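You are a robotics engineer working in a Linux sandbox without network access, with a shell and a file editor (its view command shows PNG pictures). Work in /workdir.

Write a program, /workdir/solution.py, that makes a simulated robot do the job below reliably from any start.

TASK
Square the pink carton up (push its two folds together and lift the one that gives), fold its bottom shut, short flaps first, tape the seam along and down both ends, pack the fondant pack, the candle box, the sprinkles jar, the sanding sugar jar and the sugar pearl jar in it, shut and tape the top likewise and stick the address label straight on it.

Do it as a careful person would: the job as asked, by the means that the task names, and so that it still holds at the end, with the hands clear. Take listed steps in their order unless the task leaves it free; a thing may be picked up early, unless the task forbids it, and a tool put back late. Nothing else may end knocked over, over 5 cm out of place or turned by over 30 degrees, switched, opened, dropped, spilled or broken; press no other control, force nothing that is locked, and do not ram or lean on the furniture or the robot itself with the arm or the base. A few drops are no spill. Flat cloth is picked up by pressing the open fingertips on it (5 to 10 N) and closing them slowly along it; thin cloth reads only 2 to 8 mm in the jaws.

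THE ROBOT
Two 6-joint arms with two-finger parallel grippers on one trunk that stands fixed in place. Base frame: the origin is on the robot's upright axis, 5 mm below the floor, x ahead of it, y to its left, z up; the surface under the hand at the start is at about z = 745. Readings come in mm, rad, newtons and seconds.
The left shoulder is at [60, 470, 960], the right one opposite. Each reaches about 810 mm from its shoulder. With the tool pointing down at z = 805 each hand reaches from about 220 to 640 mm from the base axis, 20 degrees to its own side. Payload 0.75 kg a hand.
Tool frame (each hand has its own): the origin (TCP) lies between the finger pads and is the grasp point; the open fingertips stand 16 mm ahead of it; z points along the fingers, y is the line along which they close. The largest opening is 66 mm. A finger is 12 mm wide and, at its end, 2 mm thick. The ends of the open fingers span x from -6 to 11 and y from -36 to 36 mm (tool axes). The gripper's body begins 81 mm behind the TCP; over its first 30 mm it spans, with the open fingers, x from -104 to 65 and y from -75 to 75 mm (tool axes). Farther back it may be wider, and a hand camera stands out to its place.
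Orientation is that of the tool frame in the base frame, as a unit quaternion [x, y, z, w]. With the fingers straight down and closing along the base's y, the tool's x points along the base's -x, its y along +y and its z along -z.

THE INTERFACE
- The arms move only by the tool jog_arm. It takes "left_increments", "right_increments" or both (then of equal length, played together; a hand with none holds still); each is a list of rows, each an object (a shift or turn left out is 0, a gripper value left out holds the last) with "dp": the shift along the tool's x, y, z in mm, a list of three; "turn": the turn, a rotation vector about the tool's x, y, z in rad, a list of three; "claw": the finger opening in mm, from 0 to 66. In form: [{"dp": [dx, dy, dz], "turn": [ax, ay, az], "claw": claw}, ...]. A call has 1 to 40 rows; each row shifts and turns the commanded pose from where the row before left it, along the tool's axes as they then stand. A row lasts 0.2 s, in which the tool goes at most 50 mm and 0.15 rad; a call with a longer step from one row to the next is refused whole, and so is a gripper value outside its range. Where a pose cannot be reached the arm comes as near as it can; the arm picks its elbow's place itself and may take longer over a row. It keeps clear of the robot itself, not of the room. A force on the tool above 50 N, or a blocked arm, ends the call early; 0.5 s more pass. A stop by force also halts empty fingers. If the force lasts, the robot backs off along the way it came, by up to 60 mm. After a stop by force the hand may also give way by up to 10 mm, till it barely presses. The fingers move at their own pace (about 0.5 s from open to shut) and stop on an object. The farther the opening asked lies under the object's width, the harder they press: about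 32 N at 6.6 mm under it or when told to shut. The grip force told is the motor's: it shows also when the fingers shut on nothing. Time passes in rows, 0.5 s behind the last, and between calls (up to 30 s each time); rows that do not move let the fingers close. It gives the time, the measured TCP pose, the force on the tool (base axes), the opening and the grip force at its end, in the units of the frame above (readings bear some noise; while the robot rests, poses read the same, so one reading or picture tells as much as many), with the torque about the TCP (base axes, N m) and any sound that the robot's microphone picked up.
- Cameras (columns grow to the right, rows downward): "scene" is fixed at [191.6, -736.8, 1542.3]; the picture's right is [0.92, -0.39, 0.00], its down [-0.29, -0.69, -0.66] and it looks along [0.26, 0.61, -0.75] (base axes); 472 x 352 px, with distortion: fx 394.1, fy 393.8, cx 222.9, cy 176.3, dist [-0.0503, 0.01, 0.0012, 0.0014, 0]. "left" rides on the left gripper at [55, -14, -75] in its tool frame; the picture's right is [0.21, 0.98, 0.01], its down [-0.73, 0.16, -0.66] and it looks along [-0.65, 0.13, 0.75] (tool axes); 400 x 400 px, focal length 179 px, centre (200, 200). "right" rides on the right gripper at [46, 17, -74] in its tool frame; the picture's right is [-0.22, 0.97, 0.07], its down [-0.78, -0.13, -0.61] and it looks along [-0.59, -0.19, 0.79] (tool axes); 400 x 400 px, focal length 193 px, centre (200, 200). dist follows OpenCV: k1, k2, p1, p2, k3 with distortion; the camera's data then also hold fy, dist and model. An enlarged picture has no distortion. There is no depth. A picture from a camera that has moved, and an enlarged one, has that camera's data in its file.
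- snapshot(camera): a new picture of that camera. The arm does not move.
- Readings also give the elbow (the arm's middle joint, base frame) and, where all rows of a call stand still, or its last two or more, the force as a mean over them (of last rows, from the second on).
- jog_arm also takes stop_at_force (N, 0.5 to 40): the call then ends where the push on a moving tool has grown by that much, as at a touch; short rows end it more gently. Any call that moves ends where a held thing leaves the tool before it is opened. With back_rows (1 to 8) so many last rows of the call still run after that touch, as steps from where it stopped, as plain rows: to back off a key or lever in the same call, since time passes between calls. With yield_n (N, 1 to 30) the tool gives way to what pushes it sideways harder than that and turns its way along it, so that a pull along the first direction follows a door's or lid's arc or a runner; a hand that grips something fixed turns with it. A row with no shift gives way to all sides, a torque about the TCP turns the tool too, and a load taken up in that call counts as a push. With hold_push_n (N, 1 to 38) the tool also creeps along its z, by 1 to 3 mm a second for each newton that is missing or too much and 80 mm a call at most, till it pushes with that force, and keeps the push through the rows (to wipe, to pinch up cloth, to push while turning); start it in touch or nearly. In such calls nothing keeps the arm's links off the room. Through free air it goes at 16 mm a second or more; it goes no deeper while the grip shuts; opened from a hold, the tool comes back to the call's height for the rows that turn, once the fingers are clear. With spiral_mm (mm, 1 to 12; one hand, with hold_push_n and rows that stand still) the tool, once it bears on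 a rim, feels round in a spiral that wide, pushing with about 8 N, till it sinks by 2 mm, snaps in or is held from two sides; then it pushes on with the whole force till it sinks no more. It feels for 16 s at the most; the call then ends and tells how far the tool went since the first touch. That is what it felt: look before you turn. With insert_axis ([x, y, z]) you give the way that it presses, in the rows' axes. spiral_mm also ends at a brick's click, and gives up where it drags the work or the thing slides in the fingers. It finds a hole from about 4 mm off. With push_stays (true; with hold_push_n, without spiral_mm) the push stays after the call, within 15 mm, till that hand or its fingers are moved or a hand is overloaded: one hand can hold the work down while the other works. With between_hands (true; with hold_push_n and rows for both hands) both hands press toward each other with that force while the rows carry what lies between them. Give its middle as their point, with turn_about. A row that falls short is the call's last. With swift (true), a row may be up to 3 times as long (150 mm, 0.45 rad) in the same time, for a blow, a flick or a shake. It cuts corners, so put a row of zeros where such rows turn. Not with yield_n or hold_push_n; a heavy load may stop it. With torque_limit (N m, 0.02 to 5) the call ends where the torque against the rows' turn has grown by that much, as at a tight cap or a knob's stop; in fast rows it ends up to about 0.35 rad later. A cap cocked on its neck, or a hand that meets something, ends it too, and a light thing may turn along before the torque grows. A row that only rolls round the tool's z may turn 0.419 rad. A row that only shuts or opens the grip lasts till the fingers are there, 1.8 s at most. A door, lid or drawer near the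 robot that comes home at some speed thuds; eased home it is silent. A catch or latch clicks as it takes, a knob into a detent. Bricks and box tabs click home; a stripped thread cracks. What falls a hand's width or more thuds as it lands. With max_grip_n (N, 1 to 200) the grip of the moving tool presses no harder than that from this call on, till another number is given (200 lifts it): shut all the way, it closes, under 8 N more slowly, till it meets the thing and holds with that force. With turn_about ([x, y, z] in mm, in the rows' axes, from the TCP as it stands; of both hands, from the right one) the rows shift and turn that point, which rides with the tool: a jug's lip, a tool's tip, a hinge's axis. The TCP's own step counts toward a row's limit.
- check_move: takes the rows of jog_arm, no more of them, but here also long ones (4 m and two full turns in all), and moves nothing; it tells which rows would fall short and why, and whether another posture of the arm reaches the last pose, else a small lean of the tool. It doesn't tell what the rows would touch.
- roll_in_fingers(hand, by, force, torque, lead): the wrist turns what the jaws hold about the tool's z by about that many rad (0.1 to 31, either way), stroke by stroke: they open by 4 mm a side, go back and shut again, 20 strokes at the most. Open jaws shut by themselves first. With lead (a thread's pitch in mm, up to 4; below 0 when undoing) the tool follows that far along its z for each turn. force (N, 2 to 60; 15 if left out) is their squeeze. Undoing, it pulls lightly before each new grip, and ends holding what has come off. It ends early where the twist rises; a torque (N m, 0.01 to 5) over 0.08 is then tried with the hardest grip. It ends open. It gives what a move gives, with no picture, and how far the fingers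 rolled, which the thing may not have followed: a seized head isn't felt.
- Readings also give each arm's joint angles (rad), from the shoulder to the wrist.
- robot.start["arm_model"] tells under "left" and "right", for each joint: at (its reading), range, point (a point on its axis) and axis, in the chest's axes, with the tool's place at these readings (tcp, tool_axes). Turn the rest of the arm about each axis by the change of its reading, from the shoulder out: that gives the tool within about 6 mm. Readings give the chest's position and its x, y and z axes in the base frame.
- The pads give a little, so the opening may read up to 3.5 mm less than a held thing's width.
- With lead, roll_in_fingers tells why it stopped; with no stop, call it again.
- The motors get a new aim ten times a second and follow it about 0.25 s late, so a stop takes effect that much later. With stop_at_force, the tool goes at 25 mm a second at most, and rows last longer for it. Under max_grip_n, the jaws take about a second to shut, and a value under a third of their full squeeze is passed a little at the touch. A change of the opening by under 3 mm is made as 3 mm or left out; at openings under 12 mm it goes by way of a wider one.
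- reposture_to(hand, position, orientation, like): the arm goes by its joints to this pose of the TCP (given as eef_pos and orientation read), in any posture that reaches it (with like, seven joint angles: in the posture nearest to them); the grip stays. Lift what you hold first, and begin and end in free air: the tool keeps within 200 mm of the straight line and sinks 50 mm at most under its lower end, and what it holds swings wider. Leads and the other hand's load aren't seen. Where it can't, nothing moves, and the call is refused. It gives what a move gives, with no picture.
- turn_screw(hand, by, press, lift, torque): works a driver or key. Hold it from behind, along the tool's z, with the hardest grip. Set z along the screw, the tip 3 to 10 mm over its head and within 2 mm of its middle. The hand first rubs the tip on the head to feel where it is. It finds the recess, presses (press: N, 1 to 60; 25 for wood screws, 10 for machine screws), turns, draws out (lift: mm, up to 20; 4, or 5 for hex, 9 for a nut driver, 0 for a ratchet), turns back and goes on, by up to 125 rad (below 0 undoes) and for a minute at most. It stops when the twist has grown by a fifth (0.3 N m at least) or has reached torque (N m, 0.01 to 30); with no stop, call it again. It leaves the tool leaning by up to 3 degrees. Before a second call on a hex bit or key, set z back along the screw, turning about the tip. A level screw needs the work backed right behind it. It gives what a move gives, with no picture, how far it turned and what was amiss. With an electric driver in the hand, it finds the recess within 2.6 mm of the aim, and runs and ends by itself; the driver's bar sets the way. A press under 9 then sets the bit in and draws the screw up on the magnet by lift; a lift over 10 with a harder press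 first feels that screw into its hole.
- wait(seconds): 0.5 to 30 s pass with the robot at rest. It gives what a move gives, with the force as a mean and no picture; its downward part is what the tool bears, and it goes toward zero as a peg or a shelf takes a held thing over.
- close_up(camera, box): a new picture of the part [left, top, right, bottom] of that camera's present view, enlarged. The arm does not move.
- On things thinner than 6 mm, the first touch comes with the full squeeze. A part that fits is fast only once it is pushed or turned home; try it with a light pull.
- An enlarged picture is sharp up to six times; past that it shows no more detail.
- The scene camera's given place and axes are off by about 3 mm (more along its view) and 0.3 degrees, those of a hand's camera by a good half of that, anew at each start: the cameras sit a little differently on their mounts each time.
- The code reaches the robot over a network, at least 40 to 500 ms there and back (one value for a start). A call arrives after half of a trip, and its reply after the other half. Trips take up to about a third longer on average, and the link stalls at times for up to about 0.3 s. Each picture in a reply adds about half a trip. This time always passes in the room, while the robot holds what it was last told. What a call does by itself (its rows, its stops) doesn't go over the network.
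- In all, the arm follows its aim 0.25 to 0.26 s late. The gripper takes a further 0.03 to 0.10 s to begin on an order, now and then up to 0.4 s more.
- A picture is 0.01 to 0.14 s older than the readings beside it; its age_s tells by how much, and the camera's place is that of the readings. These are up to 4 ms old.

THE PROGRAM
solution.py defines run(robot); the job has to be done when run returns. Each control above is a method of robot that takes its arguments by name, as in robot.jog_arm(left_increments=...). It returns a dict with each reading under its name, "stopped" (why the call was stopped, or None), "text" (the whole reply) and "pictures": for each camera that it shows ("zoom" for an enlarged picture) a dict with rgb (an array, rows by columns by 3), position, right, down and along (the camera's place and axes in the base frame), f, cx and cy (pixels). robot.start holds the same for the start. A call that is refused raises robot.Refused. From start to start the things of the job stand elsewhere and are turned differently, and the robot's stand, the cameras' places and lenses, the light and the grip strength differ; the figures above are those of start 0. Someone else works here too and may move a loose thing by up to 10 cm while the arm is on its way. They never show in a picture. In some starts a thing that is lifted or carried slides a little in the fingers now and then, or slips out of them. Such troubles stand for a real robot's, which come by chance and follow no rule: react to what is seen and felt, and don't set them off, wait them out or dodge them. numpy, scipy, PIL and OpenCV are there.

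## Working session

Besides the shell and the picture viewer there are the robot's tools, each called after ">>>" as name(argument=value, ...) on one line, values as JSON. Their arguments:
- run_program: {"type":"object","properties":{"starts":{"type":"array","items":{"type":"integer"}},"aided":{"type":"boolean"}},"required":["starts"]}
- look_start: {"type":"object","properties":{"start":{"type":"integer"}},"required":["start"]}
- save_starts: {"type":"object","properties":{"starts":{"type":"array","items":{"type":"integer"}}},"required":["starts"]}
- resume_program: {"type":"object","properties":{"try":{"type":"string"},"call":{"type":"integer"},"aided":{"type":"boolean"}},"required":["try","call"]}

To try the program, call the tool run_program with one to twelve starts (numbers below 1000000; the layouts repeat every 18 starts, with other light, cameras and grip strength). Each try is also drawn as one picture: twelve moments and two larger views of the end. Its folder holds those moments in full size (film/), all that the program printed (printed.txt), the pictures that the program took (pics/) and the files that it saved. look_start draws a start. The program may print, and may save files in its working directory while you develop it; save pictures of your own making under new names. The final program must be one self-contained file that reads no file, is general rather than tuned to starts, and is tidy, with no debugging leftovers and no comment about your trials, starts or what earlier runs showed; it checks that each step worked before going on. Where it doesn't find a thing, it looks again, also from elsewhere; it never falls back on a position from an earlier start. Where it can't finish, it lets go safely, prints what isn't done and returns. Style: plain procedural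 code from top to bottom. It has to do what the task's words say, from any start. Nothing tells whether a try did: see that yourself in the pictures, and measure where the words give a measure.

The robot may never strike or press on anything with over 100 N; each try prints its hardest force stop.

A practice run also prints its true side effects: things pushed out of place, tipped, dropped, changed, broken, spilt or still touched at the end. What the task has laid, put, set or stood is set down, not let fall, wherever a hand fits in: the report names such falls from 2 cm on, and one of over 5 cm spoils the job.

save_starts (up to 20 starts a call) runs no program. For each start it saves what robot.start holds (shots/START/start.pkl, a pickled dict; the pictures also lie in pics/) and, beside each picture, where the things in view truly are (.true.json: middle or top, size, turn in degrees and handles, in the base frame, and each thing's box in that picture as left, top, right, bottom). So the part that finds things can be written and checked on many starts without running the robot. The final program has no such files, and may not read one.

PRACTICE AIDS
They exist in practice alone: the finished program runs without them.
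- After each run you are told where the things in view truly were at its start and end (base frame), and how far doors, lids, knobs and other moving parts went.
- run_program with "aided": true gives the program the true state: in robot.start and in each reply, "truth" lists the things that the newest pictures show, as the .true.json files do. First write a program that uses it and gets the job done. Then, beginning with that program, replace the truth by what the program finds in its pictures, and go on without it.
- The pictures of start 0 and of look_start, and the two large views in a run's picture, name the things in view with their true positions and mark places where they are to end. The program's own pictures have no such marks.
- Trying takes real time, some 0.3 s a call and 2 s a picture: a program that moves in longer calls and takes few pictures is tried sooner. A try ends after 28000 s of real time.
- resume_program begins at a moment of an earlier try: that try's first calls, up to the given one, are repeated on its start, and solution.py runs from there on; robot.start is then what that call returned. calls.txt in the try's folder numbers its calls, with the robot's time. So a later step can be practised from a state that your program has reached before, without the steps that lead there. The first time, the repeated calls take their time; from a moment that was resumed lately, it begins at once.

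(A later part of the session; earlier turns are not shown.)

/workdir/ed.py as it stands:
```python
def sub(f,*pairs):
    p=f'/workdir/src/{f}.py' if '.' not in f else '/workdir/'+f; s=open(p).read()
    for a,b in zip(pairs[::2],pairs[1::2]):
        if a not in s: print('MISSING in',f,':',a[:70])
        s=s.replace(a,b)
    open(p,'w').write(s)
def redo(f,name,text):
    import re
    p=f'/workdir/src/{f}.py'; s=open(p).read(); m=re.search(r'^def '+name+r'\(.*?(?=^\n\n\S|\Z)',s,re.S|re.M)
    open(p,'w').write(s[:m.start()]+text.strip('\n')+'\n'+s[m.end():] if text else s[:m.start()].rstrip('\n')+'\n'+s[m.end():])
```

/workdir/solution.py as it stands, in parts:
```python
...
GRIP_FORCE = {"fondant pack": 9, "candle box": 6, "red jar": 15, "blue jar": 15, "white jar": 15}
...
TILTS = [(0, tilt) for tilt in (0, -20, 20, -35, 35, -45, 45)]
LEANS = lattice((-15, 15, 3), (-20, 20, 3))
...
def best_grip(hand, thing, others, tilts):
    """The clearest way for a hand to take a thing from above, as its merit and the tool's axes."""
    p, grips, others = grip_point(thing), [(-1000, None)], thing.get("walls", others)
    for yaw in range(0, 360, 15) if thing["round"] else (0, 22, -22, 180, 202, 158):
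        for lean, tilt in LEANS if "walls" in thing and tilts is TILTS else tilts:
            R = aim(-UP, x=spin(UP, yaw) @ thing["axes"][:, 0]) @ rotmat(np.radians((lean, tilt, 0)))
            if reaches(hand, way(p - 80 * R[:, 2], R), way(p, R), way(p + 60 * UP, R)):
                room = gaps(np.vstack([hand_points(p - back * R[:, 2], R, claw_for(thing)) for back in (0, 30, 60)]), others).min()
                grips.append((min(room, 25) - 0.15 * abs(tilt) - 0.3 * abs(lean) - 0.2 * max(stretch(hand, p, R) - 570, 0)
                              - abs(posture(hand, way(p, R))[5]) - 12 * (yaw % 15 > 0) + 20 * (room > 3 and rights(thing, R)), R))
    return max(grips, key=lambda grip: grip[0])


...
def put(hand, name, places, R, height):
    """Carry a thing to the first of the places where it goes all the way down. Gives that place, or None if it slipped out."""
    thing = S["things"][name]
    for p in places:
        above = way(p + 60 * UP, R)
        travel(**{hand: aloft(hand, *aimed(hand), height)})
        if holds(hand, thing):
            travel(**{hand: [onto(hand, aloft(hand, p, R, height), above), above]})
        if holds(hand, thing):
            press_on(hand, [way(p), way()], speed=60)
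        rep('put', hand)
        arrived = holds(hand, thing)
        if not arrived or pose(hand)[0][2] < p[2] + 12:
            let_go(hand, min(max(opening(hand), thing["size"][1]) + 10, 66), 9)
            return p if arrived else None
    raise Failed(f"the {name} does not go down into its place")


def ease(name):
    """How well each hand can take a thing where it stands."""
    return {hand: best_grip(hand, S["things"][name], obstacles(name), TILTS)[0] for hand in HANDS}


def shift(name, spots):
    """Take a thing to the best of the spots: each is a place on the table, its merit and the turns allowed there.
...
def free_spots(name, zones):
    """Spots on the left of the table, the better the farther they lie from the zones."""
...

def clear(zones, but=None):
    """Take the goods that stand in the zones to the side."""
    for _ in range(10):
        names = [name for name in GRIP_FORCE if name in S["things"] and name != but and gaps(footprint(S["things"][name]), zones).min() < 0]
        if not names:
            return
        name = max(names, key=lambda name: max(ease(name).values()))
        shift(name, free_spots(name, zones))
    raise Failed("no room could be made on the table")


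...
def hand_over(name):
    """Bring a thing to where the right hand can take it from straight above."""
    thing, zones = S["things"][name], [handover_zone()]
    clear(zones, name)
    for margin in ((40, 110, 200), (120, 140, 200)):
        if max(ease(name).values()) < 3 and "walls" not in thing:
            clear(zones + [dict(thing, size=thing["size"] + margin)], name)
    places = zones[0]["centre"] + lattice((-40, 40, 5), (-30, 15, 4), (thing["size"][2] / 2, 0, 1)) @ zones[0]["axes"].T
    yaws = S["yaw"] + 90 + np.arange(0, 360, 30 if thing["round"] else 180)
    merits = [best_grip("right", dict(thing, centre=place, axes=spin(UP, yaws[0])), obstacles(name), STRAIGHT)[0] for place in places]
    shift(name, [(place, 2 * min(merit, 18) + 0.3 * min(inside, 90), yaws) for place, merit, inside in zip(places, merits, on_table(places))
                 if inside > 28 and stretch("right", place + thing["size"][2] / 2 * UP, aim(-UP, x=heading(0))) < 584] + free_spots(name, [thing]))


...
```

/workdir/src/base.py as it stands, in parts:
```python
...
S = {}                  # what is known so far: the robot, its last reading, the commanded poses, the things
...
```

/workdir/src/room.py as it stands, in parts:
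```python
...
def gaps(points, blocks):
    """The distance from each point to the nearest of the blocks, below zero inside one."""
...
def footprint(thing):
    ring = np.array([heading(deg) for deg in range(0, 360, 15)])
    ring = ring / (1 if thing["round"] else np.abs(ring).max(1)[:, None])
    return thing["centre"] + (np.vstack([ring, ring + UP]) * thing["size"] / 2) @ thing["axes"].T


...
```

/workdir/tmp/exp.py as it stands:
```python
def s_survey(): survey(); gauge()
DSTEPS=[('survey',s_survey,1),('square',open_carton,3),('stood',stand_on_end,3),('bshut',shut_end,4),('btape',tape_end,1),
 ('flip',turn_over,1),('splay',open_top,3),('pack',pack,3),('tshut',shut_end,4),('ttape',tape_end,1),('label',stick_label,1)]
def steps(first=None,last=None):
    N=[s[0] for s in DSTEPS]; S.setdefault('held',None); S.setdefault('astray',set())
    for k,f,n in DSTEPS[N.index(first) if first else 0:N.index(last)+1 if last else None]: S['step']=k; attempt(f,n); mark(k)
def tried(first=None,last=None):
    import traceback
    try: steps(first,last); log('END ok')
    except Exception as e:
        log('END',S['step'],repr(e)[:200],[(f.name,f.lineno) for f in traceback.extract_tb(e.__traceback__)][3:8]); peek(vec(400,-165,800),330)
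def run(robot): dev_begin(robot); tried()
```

View /workdir/tmp/a.png

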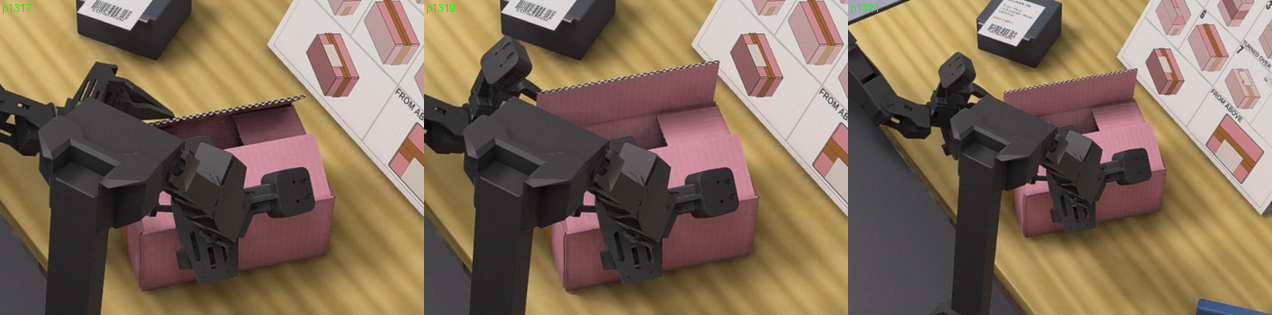

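```bash
cd /workdir && rm -f tmp/guns.pkl && cat > tmp/e.py <<'EOF'
from ed import *
sub('goods','''    for yaw in range(0, 360, 15) if thing["round"] else (0, 22, -22, 180, 202, 158):
        for lean, tilt in LEANS if "walls" in thing and tilts is TILTS else tilts:
''','''    tilts = LEANS if "walls" in thing and tilts is TILTS else tilts
    for yaw in range(0, 360, 15) if thing["round"] else (0, 22, -22, 180, 202, 158):
        for lean, tilt in tilts:
''','''    return max(grips, key=lambda grip: grip[0])
''','''    if tilts is TILTS and not thing["round"] and max(merit for merit, _ in grips) < 0:
        grips.append(best_grip(hand, thing, others, LEANS))
    return max(grips, key=lambda grip: grip[0])
''','''+ 10, 66), 9)''','''+ 10, 66), 18 if thing["round"] else 9)''',
'''def clear(zones, but=None):
    """Take the goods that stand in the zones to the side."""
    for _ in range(10):
        names = [name for name in GRIP_FORCE if name in S["things"] and name != but and gaps(footprint(S["things"][name]), zones).min() < 0]
        if not names:
            return
        name = max(names, key=lambda name: max(ease(name).values()))
        shift(name, free_spots(name, zones))
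''','''def clear(zones, but=None, least=-np.inf):
    """Take the goods that stand in the zones to the side, the easiest first, as far as they are easier than `least`."""
    for _ in range(10):
        names = [name for name in GRIP_FORCE if name in S["things"] and name != but and gaps(footprint(S["things"][name]), zones).min() < 0]
        merit, name = max(((max(ease(name).values()), name) for name in names), default=(least, None))
        if merit <= least:
            return
        shift(name, free_spots(name, zones))
''','''        if max(ease(name).values()) < 3 and "walls" not in thing:
            clear(zones + [dict(thing, size=thing["size"] + margin)], name)
''','''        merit = max(ease(name).values())
        if merit < 3 and "walls" not in thing:
            clear(zones + [dict(thing, size=thing["size"] + margin)], name, merit)
''')
EOF
PYTHONPATH=. python3 tmp/e.py; cat src/see.py src/survey.py src/label.py
```

```text
# ---------------------------------------------------------------- pictures

def with_tints(view):
    """Add each pixel's brightness and its tint: red and blue against green, which shade hardly changes."""
    smooth = cv2.GaussianBlur(view["rgb"].astype(np.float32), (0, 0), 0.7)
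    level = np.log(smooth + 4)
    return dict(view, smooth=smooth, tint=level[..., ::2] - level[..., 1:2], light=smooth.max(2))


def as_view(camera, picture):
    """A picture with its camera's place; a hand's camera is noted by its place on the hand and the arm's joints."""
    view = dict(camera=camera, rgb=picture["rgb"], f=picture["f"], fy=picture.get("fy", picture["f"]),
                cx=picture["cx"] - 0.5, cy=picture["cy"] - 0.5, dist=picture.get("dist"))
    p, R = np.array(picture["position"], float), np.column_stack([picture[key] for key in ("right", "down", "along")])
    if camera in HANDS:
        tcp, axes = read_pose(camera)
        p, R, view["q"] = axes.T @ (p + S["base"][camera] - tcp), axes.T @ R, joints(camera) - S["offset"][camera]
    return placed(with_tints(dict(view, mount=(p, R))))


def placed(view):
    """The view with its camera put where the calibration says that it is."""
    camera = view["camera"]
    p, R = view["mount"][0] + S["mount"][camera][:3], rotmat(S["mount"][camera][3:]) @ view["mount"][1]
    if camera in HANDS:
        tcp, axes = arm_points(camera, view["q"] + S["offset"][camera])[2:]
        p, R = tcp + axes @ p, axes @ R
    return dict(view, eye=p, axes=R)


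def snap(camera):
    return as_view(camera, S["robot"].snapshot(camera=camera)["pictures"][camera])


def enlarged(view, p, half):
    """A new picture of the part of a view that shows what lies within `half` of the point p, in that view's colours."""
    size = np.flip(view["light"].shape)
    reach = int(np.clip(half * view["f"] / np.linalg.norm(p - view["eye"]), 35, 150))
    u, v = np.clip(project(view, p), reach, size - reach).astype(int).tolist()
    picture = S["robot"].close_up(camera=view["camera"], box=[u - reach, v - reach, u + reach, v + reach])["pictures"]["zoom"]
    gain = view["rgb"][v - reach:v + reach, u - reach:u + reach].mean((0, 1)) / picture["rgb"].mean((0, 1))
    return as_view(view["camera"], dict(picture, rgb=picture["rgb"] * gain))


def project(view, points):
    d = (points - view["eye"]) @ view["axes"]
    x, y = np.moveaxis(np.clip(d[..., :2] / np.maximum(d[..., 2:], 1), -20, 20), -1, 0)
    if view["dist"] is not None:
        k1, k2, p1, p2, k3 = view["dist"]
        r = np.minimum(x * x + y * y, 1.5)
        gain = 1 + r * (k1 + r * (k2 + r * k3))
        x, y = x * gain + 2 * p1 * x * y + p2 * (r + 2 * x * x), y * gain + p1 * (r + 2 * y * y) + 2 * p2 * x * y
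    return np.stack([view["cx"] + view["f"] * x, view["cy"] + view["fy"] * y], -1)


def sample(image, pixels):
    """The image's values at a table of pixel places, NaN outside it."""
    return cv2.remap(np.asarray(image, np.float32), pixels.astype(np.float32), None, cv2.INTER_LINEAR,
                     borderValue=(np.nan,) * 4)


def looking(p, target, roll):
    """A way point from which a hand's camera sees the target in the part of its picture that the fingers leave free."""
    line = target - p
    return way(p, aim(line, x=spin(line, roll) @ vec(-1, 0, -1)) @ spin(vec(0, 1, 0), 18), 66)


def likeness(view, tint, spread):
    """For each pixel, how like its tint is to the one given: from 0 to 1."""
    return np.exp(-0.5 * (((view["tint"] - tint) / spread) ** 2).sum(2)).astype(np.float32)


def swollen(mask, pixels):
    return cv2.dilate(mask.astype(np.uint8), np.ones((2 * pixels + 1,) * 2, np.uint8)) > 0


def blackish(view):
    """Where the picture shows broad, nearly black things such as the robot itself."""
    return swollen(~swollen(view["light"] > 88, 4), 7)


def pink(view, shade=0.0):
    """How pink each pixel is; card that stands in its own shade looks redder by `shade`."""
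    return np.where(blackish(view), np.nan, likeness(view, S["pink"][view["camera"]] + (shade, 0), (0.12 + shade, 0.08)))


# ---------------------------------------------------------------- fitting shapes to pictures

def rims(faces):
    """Points along the edges of four-cornered faces."""
    t = np.linspace(0.06, 0.94, 8)[:, None]
    return faces[:, :, None] * (1 - t) + np.roll(faces, -1, 1)[:, :, None] * t


def covered(view, faces):
    """The pixels that the faces cover."""
    mask = np.zeros(view["light"].shape, np.uint8)
    for ring in project(view, np.concatenate([faces[:, :, None], rims(faces)], 2)):
        cv2.fillPoly(mask, [np.round(ring.reshape(-1, 2) * 8).astype(np.int32)], 1, shift=3)
    return mask


def agreement(views, maps, faces):
    """How much the maps show inside the faces' outline, and how much just outside it."""
    inside, around = [[0]], [[0]]
    for view, shown in zip(views, maps):
        mask, slack = covered(view, faces) > 0, 2 + int(2 * view["f"] / np.linalg.norm(rims(faces) - view["eye"], axis=-1).min())
        inside.append(shown[mask])
        around.append(shown[swollen(mask, slack + 4) & ~swollen(mask, slack)].round())
    return np.nanmean(np.concatenate(inside)), np.nanmean(np.concatenate(around))


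def outline(view, faces, shown, reach):
    """Seek the faces' outline in the map `shown`, up to `reach` pixels from where it is expected.

    Gives which of the points along the edges were found, where, and the outline's normals there."""
    pixels = project(view, rims(faces))
    along = np.gradient(pixels, axis=2)
    normal = along[..., ::-1] * (1, -1) / np.maximum(np.linalg.norm(along, axis=-1, keepdims=True), 1e-6)
    inward = project(view, 0.95 * rims(faces) + 0.05 * faces.mean(1)[:, None, None]) - pixels
    normal = (normal * np.where((normal * inward).sum(-1, keepdims=True) > 0, -1, 1)).reshape(-1, 1, 2)
    pixels = pixels.reshape(-1, 1, 2)
    free = sample(covered(view, faces), pixels + normal * vec(2.5, 4)[:, None]).sum(1) < 0.3
    side = int(4 + reach * 0.6)
    steps = 0.5 * np.arange(-2 * reach - side, 2 * reach + side + 1)
    profile = sample(shown, pixels + normal * steps[:, None])
    means = np.lib.stride_tricks.sliding_window_view(profile, side, 1).mean(2)
    drop = np.nan_to_num(means[:, :-side - 1] - means[:, side + 1:])
    best = (drop * (1 - 0.3 * (steps[side:-side] / reach) ** 2)).argmax(1)
    found = np.flatnonzero(free & (drop[np.arange(len(best)), best] > 0.5))
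    if not len(found):
        return found, np.zeros((0, 2)), np.zeros((0, 2))
    at, normal = pixels[found] + normal[found] * steps[side + best[found], None, None], normal[found]
    for _ in range(2):
        colours = np.nan_to_num(sample(view["smooth"], at + normal * np.linspace(-3, 3, 13)[:, None])) + 1
        inside, outside = colours[:, :2].mean(1), colours[:, -2:].mean(1)
        own = inside - outside * ((inside * outside).sum(1) / (outside * outside).sum(1))[:, None]
        share = np.einsum("nkc,nc->nk", colours[:, 2:-2], own) / ((own * own).sum(1, keepdims=True) + 1)
        at = at + normal * 0.5 * (np.clip(share, 0, 1) - 0.5).sum(1)[:, None, None]
    return found, at[:, 0], normal[:, 0]


def fit(scene, x, spread, maps, reaches):
    """Adjust the numbers x till the outlines of scene(x), a list of views and faces, lie on those in the maps.

    `spread` tells how far each number may be off at first. Gives the numbers, how far they may still be off, and for
    each view how many points agree."""
    first, spread = np.array(x, float), np.array(spread, float)
    change = np.zeros(len(first))
    for reach in reaches:
        edges = [outline(view, faces, shown, reach) for (view, faces), shown in zip(scene(first + spread * change), maps)]

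        def misses(trial):
            return [((project(view, rims(faces).reshape(-1, 3)[found]) - at) * normal).sum(1)
                    for (view, faces), (found, at, normal) in zip(scene(first + spread * trial), edges)]

        miss, step = np.concatenate(misses(change)), np.zeros(len(first))
        J = np.column_stack([(np.concatenate(misses(change + nudge)) - miss) / 1e-3 for nudge in 1e-3 * np.eye(len(first))])
        for scale in reach * vec(1, 0.5, 0.3, 0.25, 0.25):
            weight = 1 / (scale ** 2 + (miss + J @ step) ** 2) / 3
            certainty = J.T @ (weight[:, None] * J) + np.eye(len(first))
            step = -np.linalg.solve(certainty, J.T @ (weight * miss) + change)
        change += step
    S["edges"] = edges, misses(change)
    return (first + spread * change, spread * np.sqrt(np.diag(np.linalg.inv(certainty))),
            np.array([(np.abs(miss) < 1.5).sum() for miss in misses(change)]))


# ---------------------------------------------------------------- the first look round

TABLE = 745.0           # roughly, till it is measured
MIDDLE = (440, -220)
WORK_Y = -165           # where the carton stands while it is shut and packed
# For each hand: the TCP's x, y and height, the spot on the table that it looks at, and its roll.
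TOUR = ((((350, 130, 290), (400, 110), 0), ((300, -250, 270), MIDDLE, 0)),
        (((450, 200, 250), (540, 120), 90), ((280, -100, 170), MIDDLE, 30)),
        (((300, 270, 250), (370, 220), -60), ((300, -350, 170), MIDDLE, -30)),
        (((400, 50, 250), (520, 20), -30), ((250, -300, 270), MIDDLE, -150)),
        (((500, 100, 270), MIDDLE, -120), ((500, -450, 170), MIDDLE, -60)),
        (((450, 100, 270), MIDDLE, -30), ((450, -500, 280), (520, -500), -60)),
        (((500, 100, 270), MIDDLE, 60), ((400, -420, 250), (520, -520), 30)),
        (((250, -150, 270), MIDDLE, -120), ((380, -620, 260), (480, -600), 60)),
        (((250, 100, 270), MIDDLE, 150), ((250, -450, 270), MIDDLE, 120)),
        (((250, 0, 170), MIDDLE, 30), ((250, -500, 270), MIDDLE, 180)),
        (((250, 100, 270), MIDDLE, -90), ((300, -450, 270), MIDDLE, -150)))


def look_round(higher):
    S["mount"] = {camera: np.zeros(6) for camera in HANDS + ("scene",)}
    views = [snap(camera) for camera in S["mount"]]
    for stop in TOUR:
        travel(**{hand: onto(hand, looking(vec(*p) + (TABLE + higher) * UP, vec(*spot, TABLE), roll))
                  for hand, (p, spot, roll) in zip(HANDS, stop)})
        views += [snap(hand) for hand in HANDS]
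    return views + [snap("scene")]


def plan_grid(height, step=4.0):
    """Points on a level plane over the part of the table that the hands reach."""
    x, y = np.meshgrid(np.arange(120, 820, step), np.arange(-850, 520, step), indexing="ij")
    return np.dstack([x, y, np.full_like(x, height)])


def flat_faces(x, y, yaw, table):
    """The flat carton as it is seen from above, its middle at x, y."""
    a, b = heading(yaw), heading(yaw + 90)
    parts = [(-186, -35, -47, 47, 5, 10.5), (-35, 186, -50, 50, 10.5, 10)]
    for s in (1, -1):
        parts += [(-183, -35, 47 * s, 125.5 * s, 5, 10), (-35, 183, 50 * s, 127 * s, 11, 11.5)]
    return np.array([[vec(x, y, table + h) + s * a + t * b for s, t, h in ((s0, t0, h0), (s1, t0, h1), (s1, t1, h1), (s0, t1, h0))]
                     for s0, s1, t0, t1, h0, h1 in parts])


def spot_flat_carton(view):
    """The middle and the turn of the pink oblong on the table, give or take a half turn."""
    grid = plan_grid(TABLE + 8)
    pixels = project(view, grid)
    tint = sample(view["tint"], pixels)
    tint = tint[(np.abs(tint[..., 0] - 0.35) < 0.2) & (sample(view["light"], pixels) > 100)]
    S["pink"] = {"scene": np.median(tint[np.argsort(tint @ (0.5, 1))[-2500:]], 0)}
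    score, best = np.nan_to_num(sample(pink(view), pixels) - 0.5), []
    x, y = np.meshgrid(*[4.0 * np.arange(-57, 58)] * 2, indexing="ij")
    for yaw in range(-180, 0, 3):
        a = heading(yaw)
        oblong = (np.abs(x * a[0] + y * a[1]) < 185) & (np.abs(y * a[0] - x * a[1]) < 125)
        total = cv2.filter2D(score, -1, oblong.astype(np.float32) / oblong.sum(), borderType=cv2.BORDER_CONSTANT)
        best.append((total.max(), *grid.reshape(-1, 3)[total.argmax(), :2], yaw))
    return max(best)


def calibrate(views):
    """Find the flat carton, the table's height, and how far the joints and the cameras are off their readings."""
    score, x, y, yaw = spot_flat_carton(views[-1])
    inner = vec(x, y, TABLE) + 0.5 * (rims(flat_faces(x, y, yaw, TABLE)).reshape(1, -1, 3) - (x, y, TABLE))
    for hand in HANDS:
        S["pink"][hand] = np.nanmedian(np.hstack([sample(np.where(view["light"][..., None] > 100, view["tint"], np.nan), project(view, inner))
                                                  for view in views if view["camera"] == hand])[0], 0)
    maps = [pink(view) for view in views]

    def scene(numbers):
        S["offset"], S["base"] = dict(zip(HANDS, numbers[4:16].reshape(2, 6))), dict(zip(HANDS, numbers[16:22].reshape(2, 3)))
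        S["mount"] = dict(zip(HANDS + ("scene",), numbers[22:].reshape(3, 6)))
        faces = flat_faces(*numbers[:4])
        return [(placed(view), faces) for view in views]

    spread = np.r_[15, 15, 4, 10, np.tile(np.radians([1.2, 1, 1, 3, 3, 4]), 2), np.tile([8, 2.5, 3], 2),
                   np.repeat([1.8, 0.003, 1.8, 0.003, 3, 0.005], 3)]
    numbers = fit(scene, np.r_[x, y, yaw, TABLE, np.zeros(36)], spread, maps, (30, 20, 12, 8, 5))[0]
    slit = np.array([[s * heading(numbers[2]) + t * heading(numbers[2] + 90) for s in np.arange(-48, -21)] for t in (-110, -90, -70, 70, 90, 110)])
    depth = []
    for s in (1, -1):
        lines = np.vstack([sample(np.where(blackish(view), np.nan, view["light"]), project(view, vec(*numbers[:2], numbers[3] + 10) + s * slit)) for view, _ in scene(numbers)])
        depth.append(np.nanmean(np.median(lines, 1) - lines.min(1)))
    yaw += 180 * (depth[1] > depth[0])
    numbers, doubt, agree = fit(scene, np.r_[x, y, yaw, TABLE, np.zeros(36)], spread, maps, (30, 20, 12, 8, 5, 4, 3, 2))
    S["table"] = numbers[3]
    S["dbg"] = score, depth, doubt, agree
    return [view for view, _ in scene(numbers)], numbers[:3]


# ---------------------------------------------------------------- the label

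def feeder_is_bare():
    view, feeder = snap("left"), S["things"]["label"]
    top = feeder["centre"] + lattice((-20, 35, 8), (-30, 30, 8), (37, 0, 1)) @ feeder["axes"].T
    log('feeder', np.nansum(sample(coloured(view, "white"), project(view, top[None]))))
    return np.nansum(sample(coloured(view, "white"), project(view, top[None]))) < 0.4 * len(top)


def take_label():
    """Pinch the label's free end and draw it off the feeder. Gives how far it is turned in the fingers."""
    def ways_at(skew, pitch):
        x, y, yaw = S["seen"]["label"][:3]
        e, R = heading(yaw), aim(slant(heading(yaw - skew), pitch), x=heading(yaw - skew + 90))
        p = vec(x, y, S["table"] + 74.5) - 42 * e - TIP * R[:, 2]
        return [way(p - back * e + up * UP, R, claw) for back, up, claw in
                ((40, 70, 60), (40, 0, 30), (0, 0, 30), (0, 0, 0), (0, 0, 0), (30, 5, 0), (100, 35, 0), (100, 140, 0))]

    def merit(angles):
        ways = ways_at(*angles)
        room = min(gaps(hand_points(w["p"], w["R"], 30), carton_blocks(S["box"], {}) + [PLATFORM]).min() for w in ways)
        return 1000 * reaches("left", *ways) + 5 * min(room, 12) - abs(angles[0]) - 2 * angles[1]

    for _ in range(5):
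        before, (skew, pitch) = S["seen"]["label"], max(lattice((0, 40, 5), (20, 30, 3)), key=merit)
        log('label', skew, pitch)
        travel(left=onto("left", *ways_at(skew, pitch)))
        if look_for("label", "left") and np.abs(S["seen"]["label"] - before).max() < 12:
            ways = ways_at(skew, pitch)
            travel(left=ways[1])
            move(left=ways[2:], speed=45, max_grip_n=200)
            if feeder_is_bare():
                return skew
    raise Failed("the label could not be taken")


def stick_label():
    C, a, m = S["box"] = see_carton()
    skew = take_label()
    R = spin(UP, -skew) @ aim(slant(a, 25), x=m)
    for aside in (0, 10, 18, 25):
        middle = C + aside * m + 3 * UP
        lay = [way(middle + s * a + h * UP - TIP * R[:, 2], R) for s, h in ((-22, 85), (-22, 63), (-26, 48), (-37, 23), (-42, 6))]
        if reaches("left", *lay, most=597):
            break
    log('label', skew, aside)

    def dab(s, R, claw, press):
        point = way(middle + s * a - TIP * R[:, 2], R, claw, -press * UP)
        return [raised(point, 16), raised(point, 0), point, point, raised(point, 0), raised(point, 16)]

    travel(left=[onto("left", *lay), lay[1]])
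    move(left=lay[2:], speed=40); peek(C, 150)
    tack = dab(35, aim(0.3 * m - UP, x=m), 0, 8)
    travel(right=[onto("right", raised(tack[0], 50), *tack), tack[0]])
    move(right=tack[1:4], speed=40)
    move(left=[way(claw=10), way(), raised(lay[-1], 7 * UP - 34 * a)], speed=40); peek(C, 150)
    move(right=tack[4:] + [raised(tack[-1], 20)], left=[way(), way(), raised(lay[-1], 90 * UP - 34 * a + 150 * m)])
    dabs = [point for s in (45, 22, 0, -22, -45) for point in dab(s, aim(-UP, x=-a), 44, 10)]
    travel(right=onto("right", raised(dabs[0], 10), *dabs))
    move(right=dabs + [raised(dabs[-1], 80)], speed=50)
    stand_back(); peek(C, 150)
    check_label()
    stand_back()


def check_label():
    C, a, m = see_carton()
    view = enlarged(snap("right"), C, 140)
    top = C + lattice((-108, 108, 217), (-74, 74, 149), (1, 0, 1)).reshape(149, 217, 3) @ np.array([a, m, UP])
    white = ~swollen(~(sample(closed(likeness(view, S["pink"]["right"] - PINK, (0.15, 0.22)) > 0.5), project(view, top)) > 0.5), 1)
    patches = cv2.findContours(closed(white), cv2.RETR_EXTERNAL, cv2.CHAIN_APPROX_SIMPLE)[0]
    middle, size, turn = cv2.minAreaRect(max(patches, key=cv2.contourArea)) if patches else (0, (0, 0), 0)
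    log('label at', np.round(middle) - (108, 74), np.round(size), wrap(turn, 90))
    if min(size) < 60 or abs(wrap(turn, 90)) > 6:
        raise Failed("the label does not sit straight on the carton")
```

```bash
cd /workdir && cat src/open.py; cat mk.sh; grep -o "^def [a-z_]*\|^class [A-Za-z]*\|^[_A-Z]* *=" src/dev.py | tr '\n' ' '
```

```text
# ---------------------------------------------------------------- squaring the carton up

def flat_block(x, y, yaw, margin):
    return block((x, y, S["table"]), spin(UP, yaw), (370 + 2 * margin, 251 + 2 * margin, 200))


def at_left_fold(flat, s, z, pitch=50, ahead=0, down=0):
    """The left fingertips at s along the carton, counted from the middle of its lower long wall."""
    a = heading(flat[2])
    R = aim(slant(a, pitch), x=np.cross(a, UP))
    return way(vec(*flat[:2], S["table"] + z) + (s - 75) * a - TIP * R[:, 2], R, 0, ahead * a - down * UP)


def at_right_fold(flat, s, z, pitch=81, back=0, down=0, finger=-1):
    """The right hand's leading fingertip at s along the carton; `finger` tells which fingertip bears the push."""
    a = heading(flat[2])
    R, push = aim(slant(-a, pitch), x=np.cross(a, UP)), -back * a - down * UP
    return way(vec(*flat[:2], S["table"] + z) + (s - 75) * a - R @ vec(0, -34, TIP), R, 66,
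               np.r_[push, np.cross(R @ vec(0, finger * 0.034, 0.016), push)])


def fold_zones(flat):
    """The room that the hands need at the two folds."""
    Q, middle = spin(UP, flat[2]), vec(*flat[:2], S["table"])
    return [block(middle + Q @ vec(-260, 0, 50), Q, (170, 76, 100)), block(middle + Q @ vec(-290, 70, 110), Q, (100, 110, 100)),
            block(middle + Q @ vec(200, 0, 50), Q, (60, 50, 100))]


def slide_path(goal, bulge):
    change = np.r_[goal[:2] - S["flat"][:2], wrap(goal[2] - S["flat"][2])]
    return [S["flat"] + t * change + np.sin(np.pi * t) * np.r_[bulge, 0] for t in np.linspace(0, 1, 9)]


def left_fold_in_reach(flat):
    return reaches("left", at_left_fold(flat, -130, 120), at_left_fold(flat, -100, 0), at_left_fold(flat, -100, 0, 41))


def tools_outline():
    return np.vstack([footprint(S["things"][name]) for name in ("gun", "handle", "roller", "label")])


def lies_well(flat):
    """Whether the flat carton can be squared up where it lies."""
    return ((np.abs(flat - (S["work"][0], -240, -89)) < (42, 90, 17)).all() and left_fold_in_reach(flat)
            and gaps(tools_outline(), [flat_block(*flat, 0)] + fold_zones(flat)).min() > 8)


def best_slide(goals):
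    """Of the places for the flat carton the one with most room, and the way to it."""
    tools, goods, ways = tools_outline(), [footprint(S["things"][name]) for name in GRIP_FORCE], []
    for goal in filter(left_fold_in_reach, goals):
        for bulge in vec((0, 0), (0, -50), (-50, 0), (50, 0), (0, 50), (-40, -40), (0, -100)):
            path = slide_path(goal, bulge)
            zones = [flat_block(*place, 0) for place in path[2:]] + fold_zones(goal)
            room = min(gaps(tools, zones).min(), gaps(np.vstack([footprint(zone) for zone in zones[:7]]), [S["things"]["leaflet"]]).min())
            merit = (4 * min(room, 15) - 10 * sum(gaps(ring, zones).min() < 5 for ring in goods) - 0.05 * np.linalg.norm(bulge)
                     - 0.3 * max(4 * abs(path[-1][2] - path[0][2]) - np.linalg.norm(np.diff(path, axis=0)[:, :2], axis=1).sum(), 0) ** 0.9
                     - np.abs(goal - (S["work"][0] + 10, -270, -85)) @ (0.2, 0.05, 0.3))
            ways.append((merit, room, path))
    log('slide', *[np.round(v) for v in max(ways, key=lambda w: w[0])[:2]], np.array(max(ways, key=lambda w: w[0])[2][::4]).round().tolist())
    return max(ways, key=lambda w: w[0])[2]


def slide(path):
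    """Draw the flat carton along a path, with the right hand's fingertips pressed on it. Tells whether they jammed."""
    def on_carton(x, y, yaw):
        return way(vec(x, y, S["table"] + 11 + TIP) + 33 * heading(yaw), aim(-UP, x=heading(yaw)), 66, -9 * UP)

    ways = [on_carton(*place) for place in path + [path[-1] + (0, 0, np.clip(path[-1][2] - path[0][2], -2, 2))]]
    drags = [0.45 * step / (np.linalg.norm(step) + 0.5) for step in np.gradient([point["p"] for point in ways], axis=0)]
    travel(right=[onto("right", raised(ways[0], 110), *ways), raised(ways[0], 20)])
    move(right=[raised(ways[0], 0), ways[0]], speed=50)
    jammed = press_on("right", [pushing(point, 12 * (drag - UP)) for point, drag in zip(ways, drags[:1] + drags)], speed=45, turn=0.05, hold_push_n=9)
    rep('slid', 'right')
    move(right=[way(aimed("right")[0] + up * UP) for up in (0, 0, 110)], speed=70)
    restate("right")
    stand_back(["right"])
    return jammed


def amiss(flat, goal):
    return np.linalg.norm(np.r_[flat[:2] - goal[:2], 2.3 * wrap(flat[2] - goal[2])])


def pushed(flat, spot, step):
    """The flat carton's place when a fingertip at that spot of its edge has gone a step on."""
    arm = spot - vec(*flat[:2], spot[2])
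    turn = np.cross(arm, step)[2] / (92 ** 2 + arm @ arm)
    return np.r_[(spot + step - about(2, turn) @ arm)[:2], flat[2] + np.degrees(turn)]


def nudges(goal):
    """Pushes at the flat carton's edges, first those that take it nearest to the goal: the spot, a step, the carton's path."""
    Q, tools, found = spin(UP, S["flat"][2]), tools_outline(), []
    edges = ([(vec(s, 126 * side, 0), -90 * side) for s, side in lattice((-150, 150, 7), (-1, 1, 2))]
             + [(vec(186 * side, t, 0), 90 + 90 * side) for t, side in lattice((-90, 90, 5), (-1, 1, 2))])

    def cost(flat):
        room = min(gaps(tools, [flat_block(*flat, 0)]).min(), gaps(footprint(flat_block(*flat, 0))[:24], [S["things"]["leaflet"]]).min())
        return amiss(flat, goal) + 4 * max(10 - room, 0)

    for spot, inward in edges:
        for skew in (-25, 0, 25):
            start, step, path = vec(*S["flat"][:2], S["table"] + 1) + Q @ spot, 10 * Q @ heading(inward + skew), [S["flat"]]
            while len(path) < 13 and abs(skew + path[0][2] - path[-1][2]) < 35:
                path.append(pushed(path[-1], start + (len(path) - 1) * step, step))
                if cost(path[-1]) > cost(path[-2]):
                    del path[-1]
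                    break
            found.append((start, step, path))
    return sorted(found, key=lambda nudge: cost(nudge[2][-1]))


def best_nudge(goal):
    """The best push at an edge that a hand has room for: the hand, its way points and the carton's path."""
    fixed = [thing for name, thing in S["things"].items() if name not in GRIP_FORCE] + [PLATFORM]
    for start, step, path in nudges(goal):
        for hand in HANDS[::-1]:
            for roll, lean in lattice((0, 270, 4), (0, 0.5, 2)):
                R = aim(lean * unit(vec(start[0] - 60, start[1] - 470 * SIDE[hand], 0)) - UP, x=spin(UP, roll) @ step)
                ways = [way(start + k * step + up * UP - TIP * R[:, 2], R, 0) for k, up in
                        ((-2.2, 130), (-2.2, 12), (-2, 0), (len(path) - 1, 0), (len(path) - 2.5, 8), (len(path) - 2.5, 130))]
                if min(gaps(hand_points(w["p"], R, 0), fixed).min() for w in ways) > 10 and reaches(hand, *ways):
                    return hand, ways, path
    raise Failed("no edge of the flat carton is in reach")


def nudge(hand, ways):
    travel(**{hand: [onto(hand, *ways), ways[1]]})
    travel(**{hand: ways[2]}, speed=30)
    press_on(hand, ways[3:4] * 2, speed=40)
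    rep('nudged', hand)
    move(**{hand: ways[4:]}, speed=80)
    stand_back([hand])


def lay_out():
    """Slide the flat carton to where both hands reach its folds, and take the goods out of the way.

    Where the fingertips skid or jam on the carton, it is pushed along by its edges."""
    goal = best_slide(lattice((S["work"][0] - 30, S["work"][0] + 30, 4), (-320, -160, 9), (-103, -79, 4)))[-1]
    stand = [block(S["work"] + 30 * heading(S["yaw"]), spin(UP, S["yaw"]), (440, 230, 200)), block(S["work"], np.eye(3), (290, 290, 200), True)]
    for attempt in range(14):
        goal = S["flat"] if attempt and lies_well(S["flat"]) else goal
        hand, ways, path = best_nudge(goal) if S.get("skids") and amiss(S["flat"], goal) > 12 else ("right", [], best_slide([goal]))
        planned, S["carton blocks"] = S["flat"], [dict(flat_block(*S["flat"], 0), size=vec(370, 251, 24))]
        clear([flat_block(*place, 3 + 9 * bool(ways)) for place in path[2:]] + fold_zones(goal) + stand
              + [block(w["p"], np.eye(3), (100, 100, 200), True) for w in ways[2:3]])
        see_flat_carton()
        before = amiss(S["flat"], goal)
        if before < max(16, 2.5 * attempt):
            S["carton blocks"] = []
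            return
        if amiss(S["flat"], planned) < 15:
            jammed = nudge(hand, ways) if ways else slide([place + (S["flat"] - planned) * (1 - k / 8) for k, place in enumerate(path)])
            S["flat"] = path[-1]
            log('goal', goal, 'meant', path[-1])
            see_flat_carton()
            S["skids"] = S.get("skids") or jammed or amiss(S["flat"], goal) > 0.6 * before
    raise Failed("the flat carton could not be slid into reach")


def square_up(corner, height):
    """Push the two folds together, lift the one that gives, and bend it well over so that it stays square.

    The carton stands open by `corner` degrees at first; a flat one's edge is met `height` over the table."""
    flat = S["flat"]

    def fold(angle, push=0, pitch=81, down=0, s=0, z=0):
        c, h = 150 * heading(angle)[:2]
        line = push * unit((220 + c, h))
        return at_right_fold(flat, 110 + c + s, h + z - 1, pitch, line[0], line[1] + down, 1 if down else -1)

    def stop(pitch, push=7):
        return at_left_fold(flat, -110, 1, pitch, push, 3)

    travel(left=[onto("left", at_left_fold(flat, -130, 120)), at_left_fold(flat, -130, 20)],
           right=[onto("right", fold(corner, s=30, z=120 - corner)), fold(corner, s=30, z=17)])
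    move(left=[at_left_fold(flat, -118, 12), at_left_fold(flat, -116, 1, 50, 0, 2), at_left_fold(flat, -116, 1, 50, 2, 2)], speed=30)
    if corner:
        move(right=[fold(corner, s=20, z=-4), fold(corner, 3)], speed=30)
    else:
        corner = lift_fold(height)
    move(left=[stop(pitch) for pitch in (48, 47, 45, 42, 41)], right=[fold(angle, 6) for angle in np.linspace(corner, 100, 5)], speed=50)
    rep('100'); peek(vec(*flat[:2], 800), 240)
    move(right=fold(100, 3, 90, 16, 0, -3), speed=60)
    move(left=[at_left_fold(flat, -112, 3, 41), at_left_fold(flat, -122, 25, 42), at_left_fold(flat, -145, 100, 42), at_left_fold(flat, -230, 190, 45)], speed=80)
    move(right=[fold(angle, 0, 90, 14, angle - 100, -3) for angle in (110, 120, 133, 133)], speed=40)
    rep('135'); peek(vec(*flat[:2], 800), 240)
    S["robot"].wait(seconds=2)
    move(right=[fold(angle, 0, 90, 0, 33) for angle in (133, 120, 105, 90)] + [fold(90, 0, 90, 0, 55, 50)], speed=50)
    stand_back()


def lift_fold(height):
    """Squeeze the flat carton ever harder while its right fold is raised, till it gives. Gives how far it is open then."""
    flat = S["flat"]
    for s in (280, 274, 268):
        travel(right=at_right_fold(flat, s, height), speed=30)
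    move(right=at_right_fold(flat, 254, height, 81, 2), speed=30)
    log('at', (pose('right')[0] + pose('right')[1] @ vec(0, -34, TIP))[2] - S['table'])
    for push, tilt in ((5, 1.5), (6, 4), (8, 7), (10, 10), (12, 13), (15, 16), (18, 19)):
        c, h = heading(tilt)[:2]
        move(left=[at_left_fold(flat, -116, 1, 50, min(push, 9), 3)] * 2, right=[at_right_fold(flat, 370 * c - 115, 370 * h + height - 6.5, 81, push * c, push * h)] * 2, speed=40)
        p, R = pose("right")
        span = np.linalg.norm(p + R @ vec(0, -34, TIP) - vec(*flat[:2], S["table"] + 3) + 190 * heading(flat[2]))
        if span < 361:
            break
    log('push', push, round(span)); peek(vec(*flat[:2], 780), 240)
    return max(40, 2.5 * tilt)


def open_carton():
    corner = 0
    stand_back()
    for height in (7.8, 5.8, 9.3, 7.8, 4.5):
        if not corner:
            lay_out()
        try:
            square_up(corner, height)
        except Stopped:
            retreat()
        x, y, yaw = S["flat"]
        for corner, back in ((90, 40), (60, 70), (30, 75)):
            S["lying"], found = match_carton(lying_faces, np.r_[(x, y) - back * heading(yaw)[:2], yaw, corner], (12, 12, 5, 12))
            if found:
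                break
        corner = S["lying"][3] if found and S["lying"][3] > 12 else 0
        if abs(corner - 90) < 14:
            return
        if corner:
            S["flat"] = S["lying"][:3] + 75 * heading(S["lying"][2])
        else:
            see_flat_carton()
    raise Failed("the carton could not be squared up")


def stand_on_end():
    S["lying"], found = match_carton(lying_faces, S["lying"], (12, 12, 5, 12))
    if found:
        tip_up(*S["lying"])
    if "height" not in S:
        raise Failed("the squared carton is not to be seen")
    see_carton()


def tip_up(x, y, yaw, corner):
    """Take the squared carton by the upper one of its near flaps and tip it up onto its far ones."""
    a, b = heading(yaw), heading(yaw + 90)
    edge, grip = vec(x, y, S["table"] + 3) + 125.5 * b, 151.5 * UP + (150 * heading(corner)[0] - 20) * a - 242.5 * b
    draw = (S["work"] - (15, 65, 0) - edge - 76 * b) * (1, 1, 0)
    ways = [way(edge + spin(a, -t) @ grip + draw * t / 90 + 0.08 * min(t, 70, 4 * (90 - t)) * UP, spin(a, -max(t, 28)) @ aim(b, x=a)) for t in range(0, 91, 10)]
    before = way(ways[0]["p"] - 50 * ways[0]["R"][:, 2], ways[0]["R"], 50)
    travel(right=[onto("right", raised(before, 60), before, *ways), before])
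    move(right=[ways[0], way(claw=0), way()], speed=60)
    S.update(height=175.5, standing=np.r_[(edge + 76 * b + draw)[:2], yaw], folds=np.zeros(4))
    move(right=ways + [way()], speed=80)
    rep('tipped', 'right'); peek(S["work"] + 90 * UP, 260)
    move(right=[way(claw=40), way(), raised(ways[-1], 70)], speed=80)
    stand_back(["right"])
#!/bin/bash
# usage: mk.sh parts... < experiment
cd /workdir; cat > tmp/exp.py; (for p in "$@"; do cat src/$p.py; done; cat src/dev.py tmp/exp.py; cat <<'F'

_run=run
def run(robot):
    import traceback
    try: _run(robot)
    except Exception as e:
        log('EXC',repr(e)[:300],[(f.name,f.lineno) for f in traceback.extract_tb(e.__traceback__)][1:],traceback.extract_tb(e.__traceback__)[1].line[:80])
F
) > solution.py; python3 -m py_compile solution.py
_LOG= def log TR= class Dev def mark def dev_begin def rep def _proj def peek def tell def dev_at def adopt def true_carton def frame def truth def true_gun def gunrep def gauge TN= def seen_log def carton_log def dev_from def tips def zoom def rp def far_view def inside_log def sabotage def topple def where 
```

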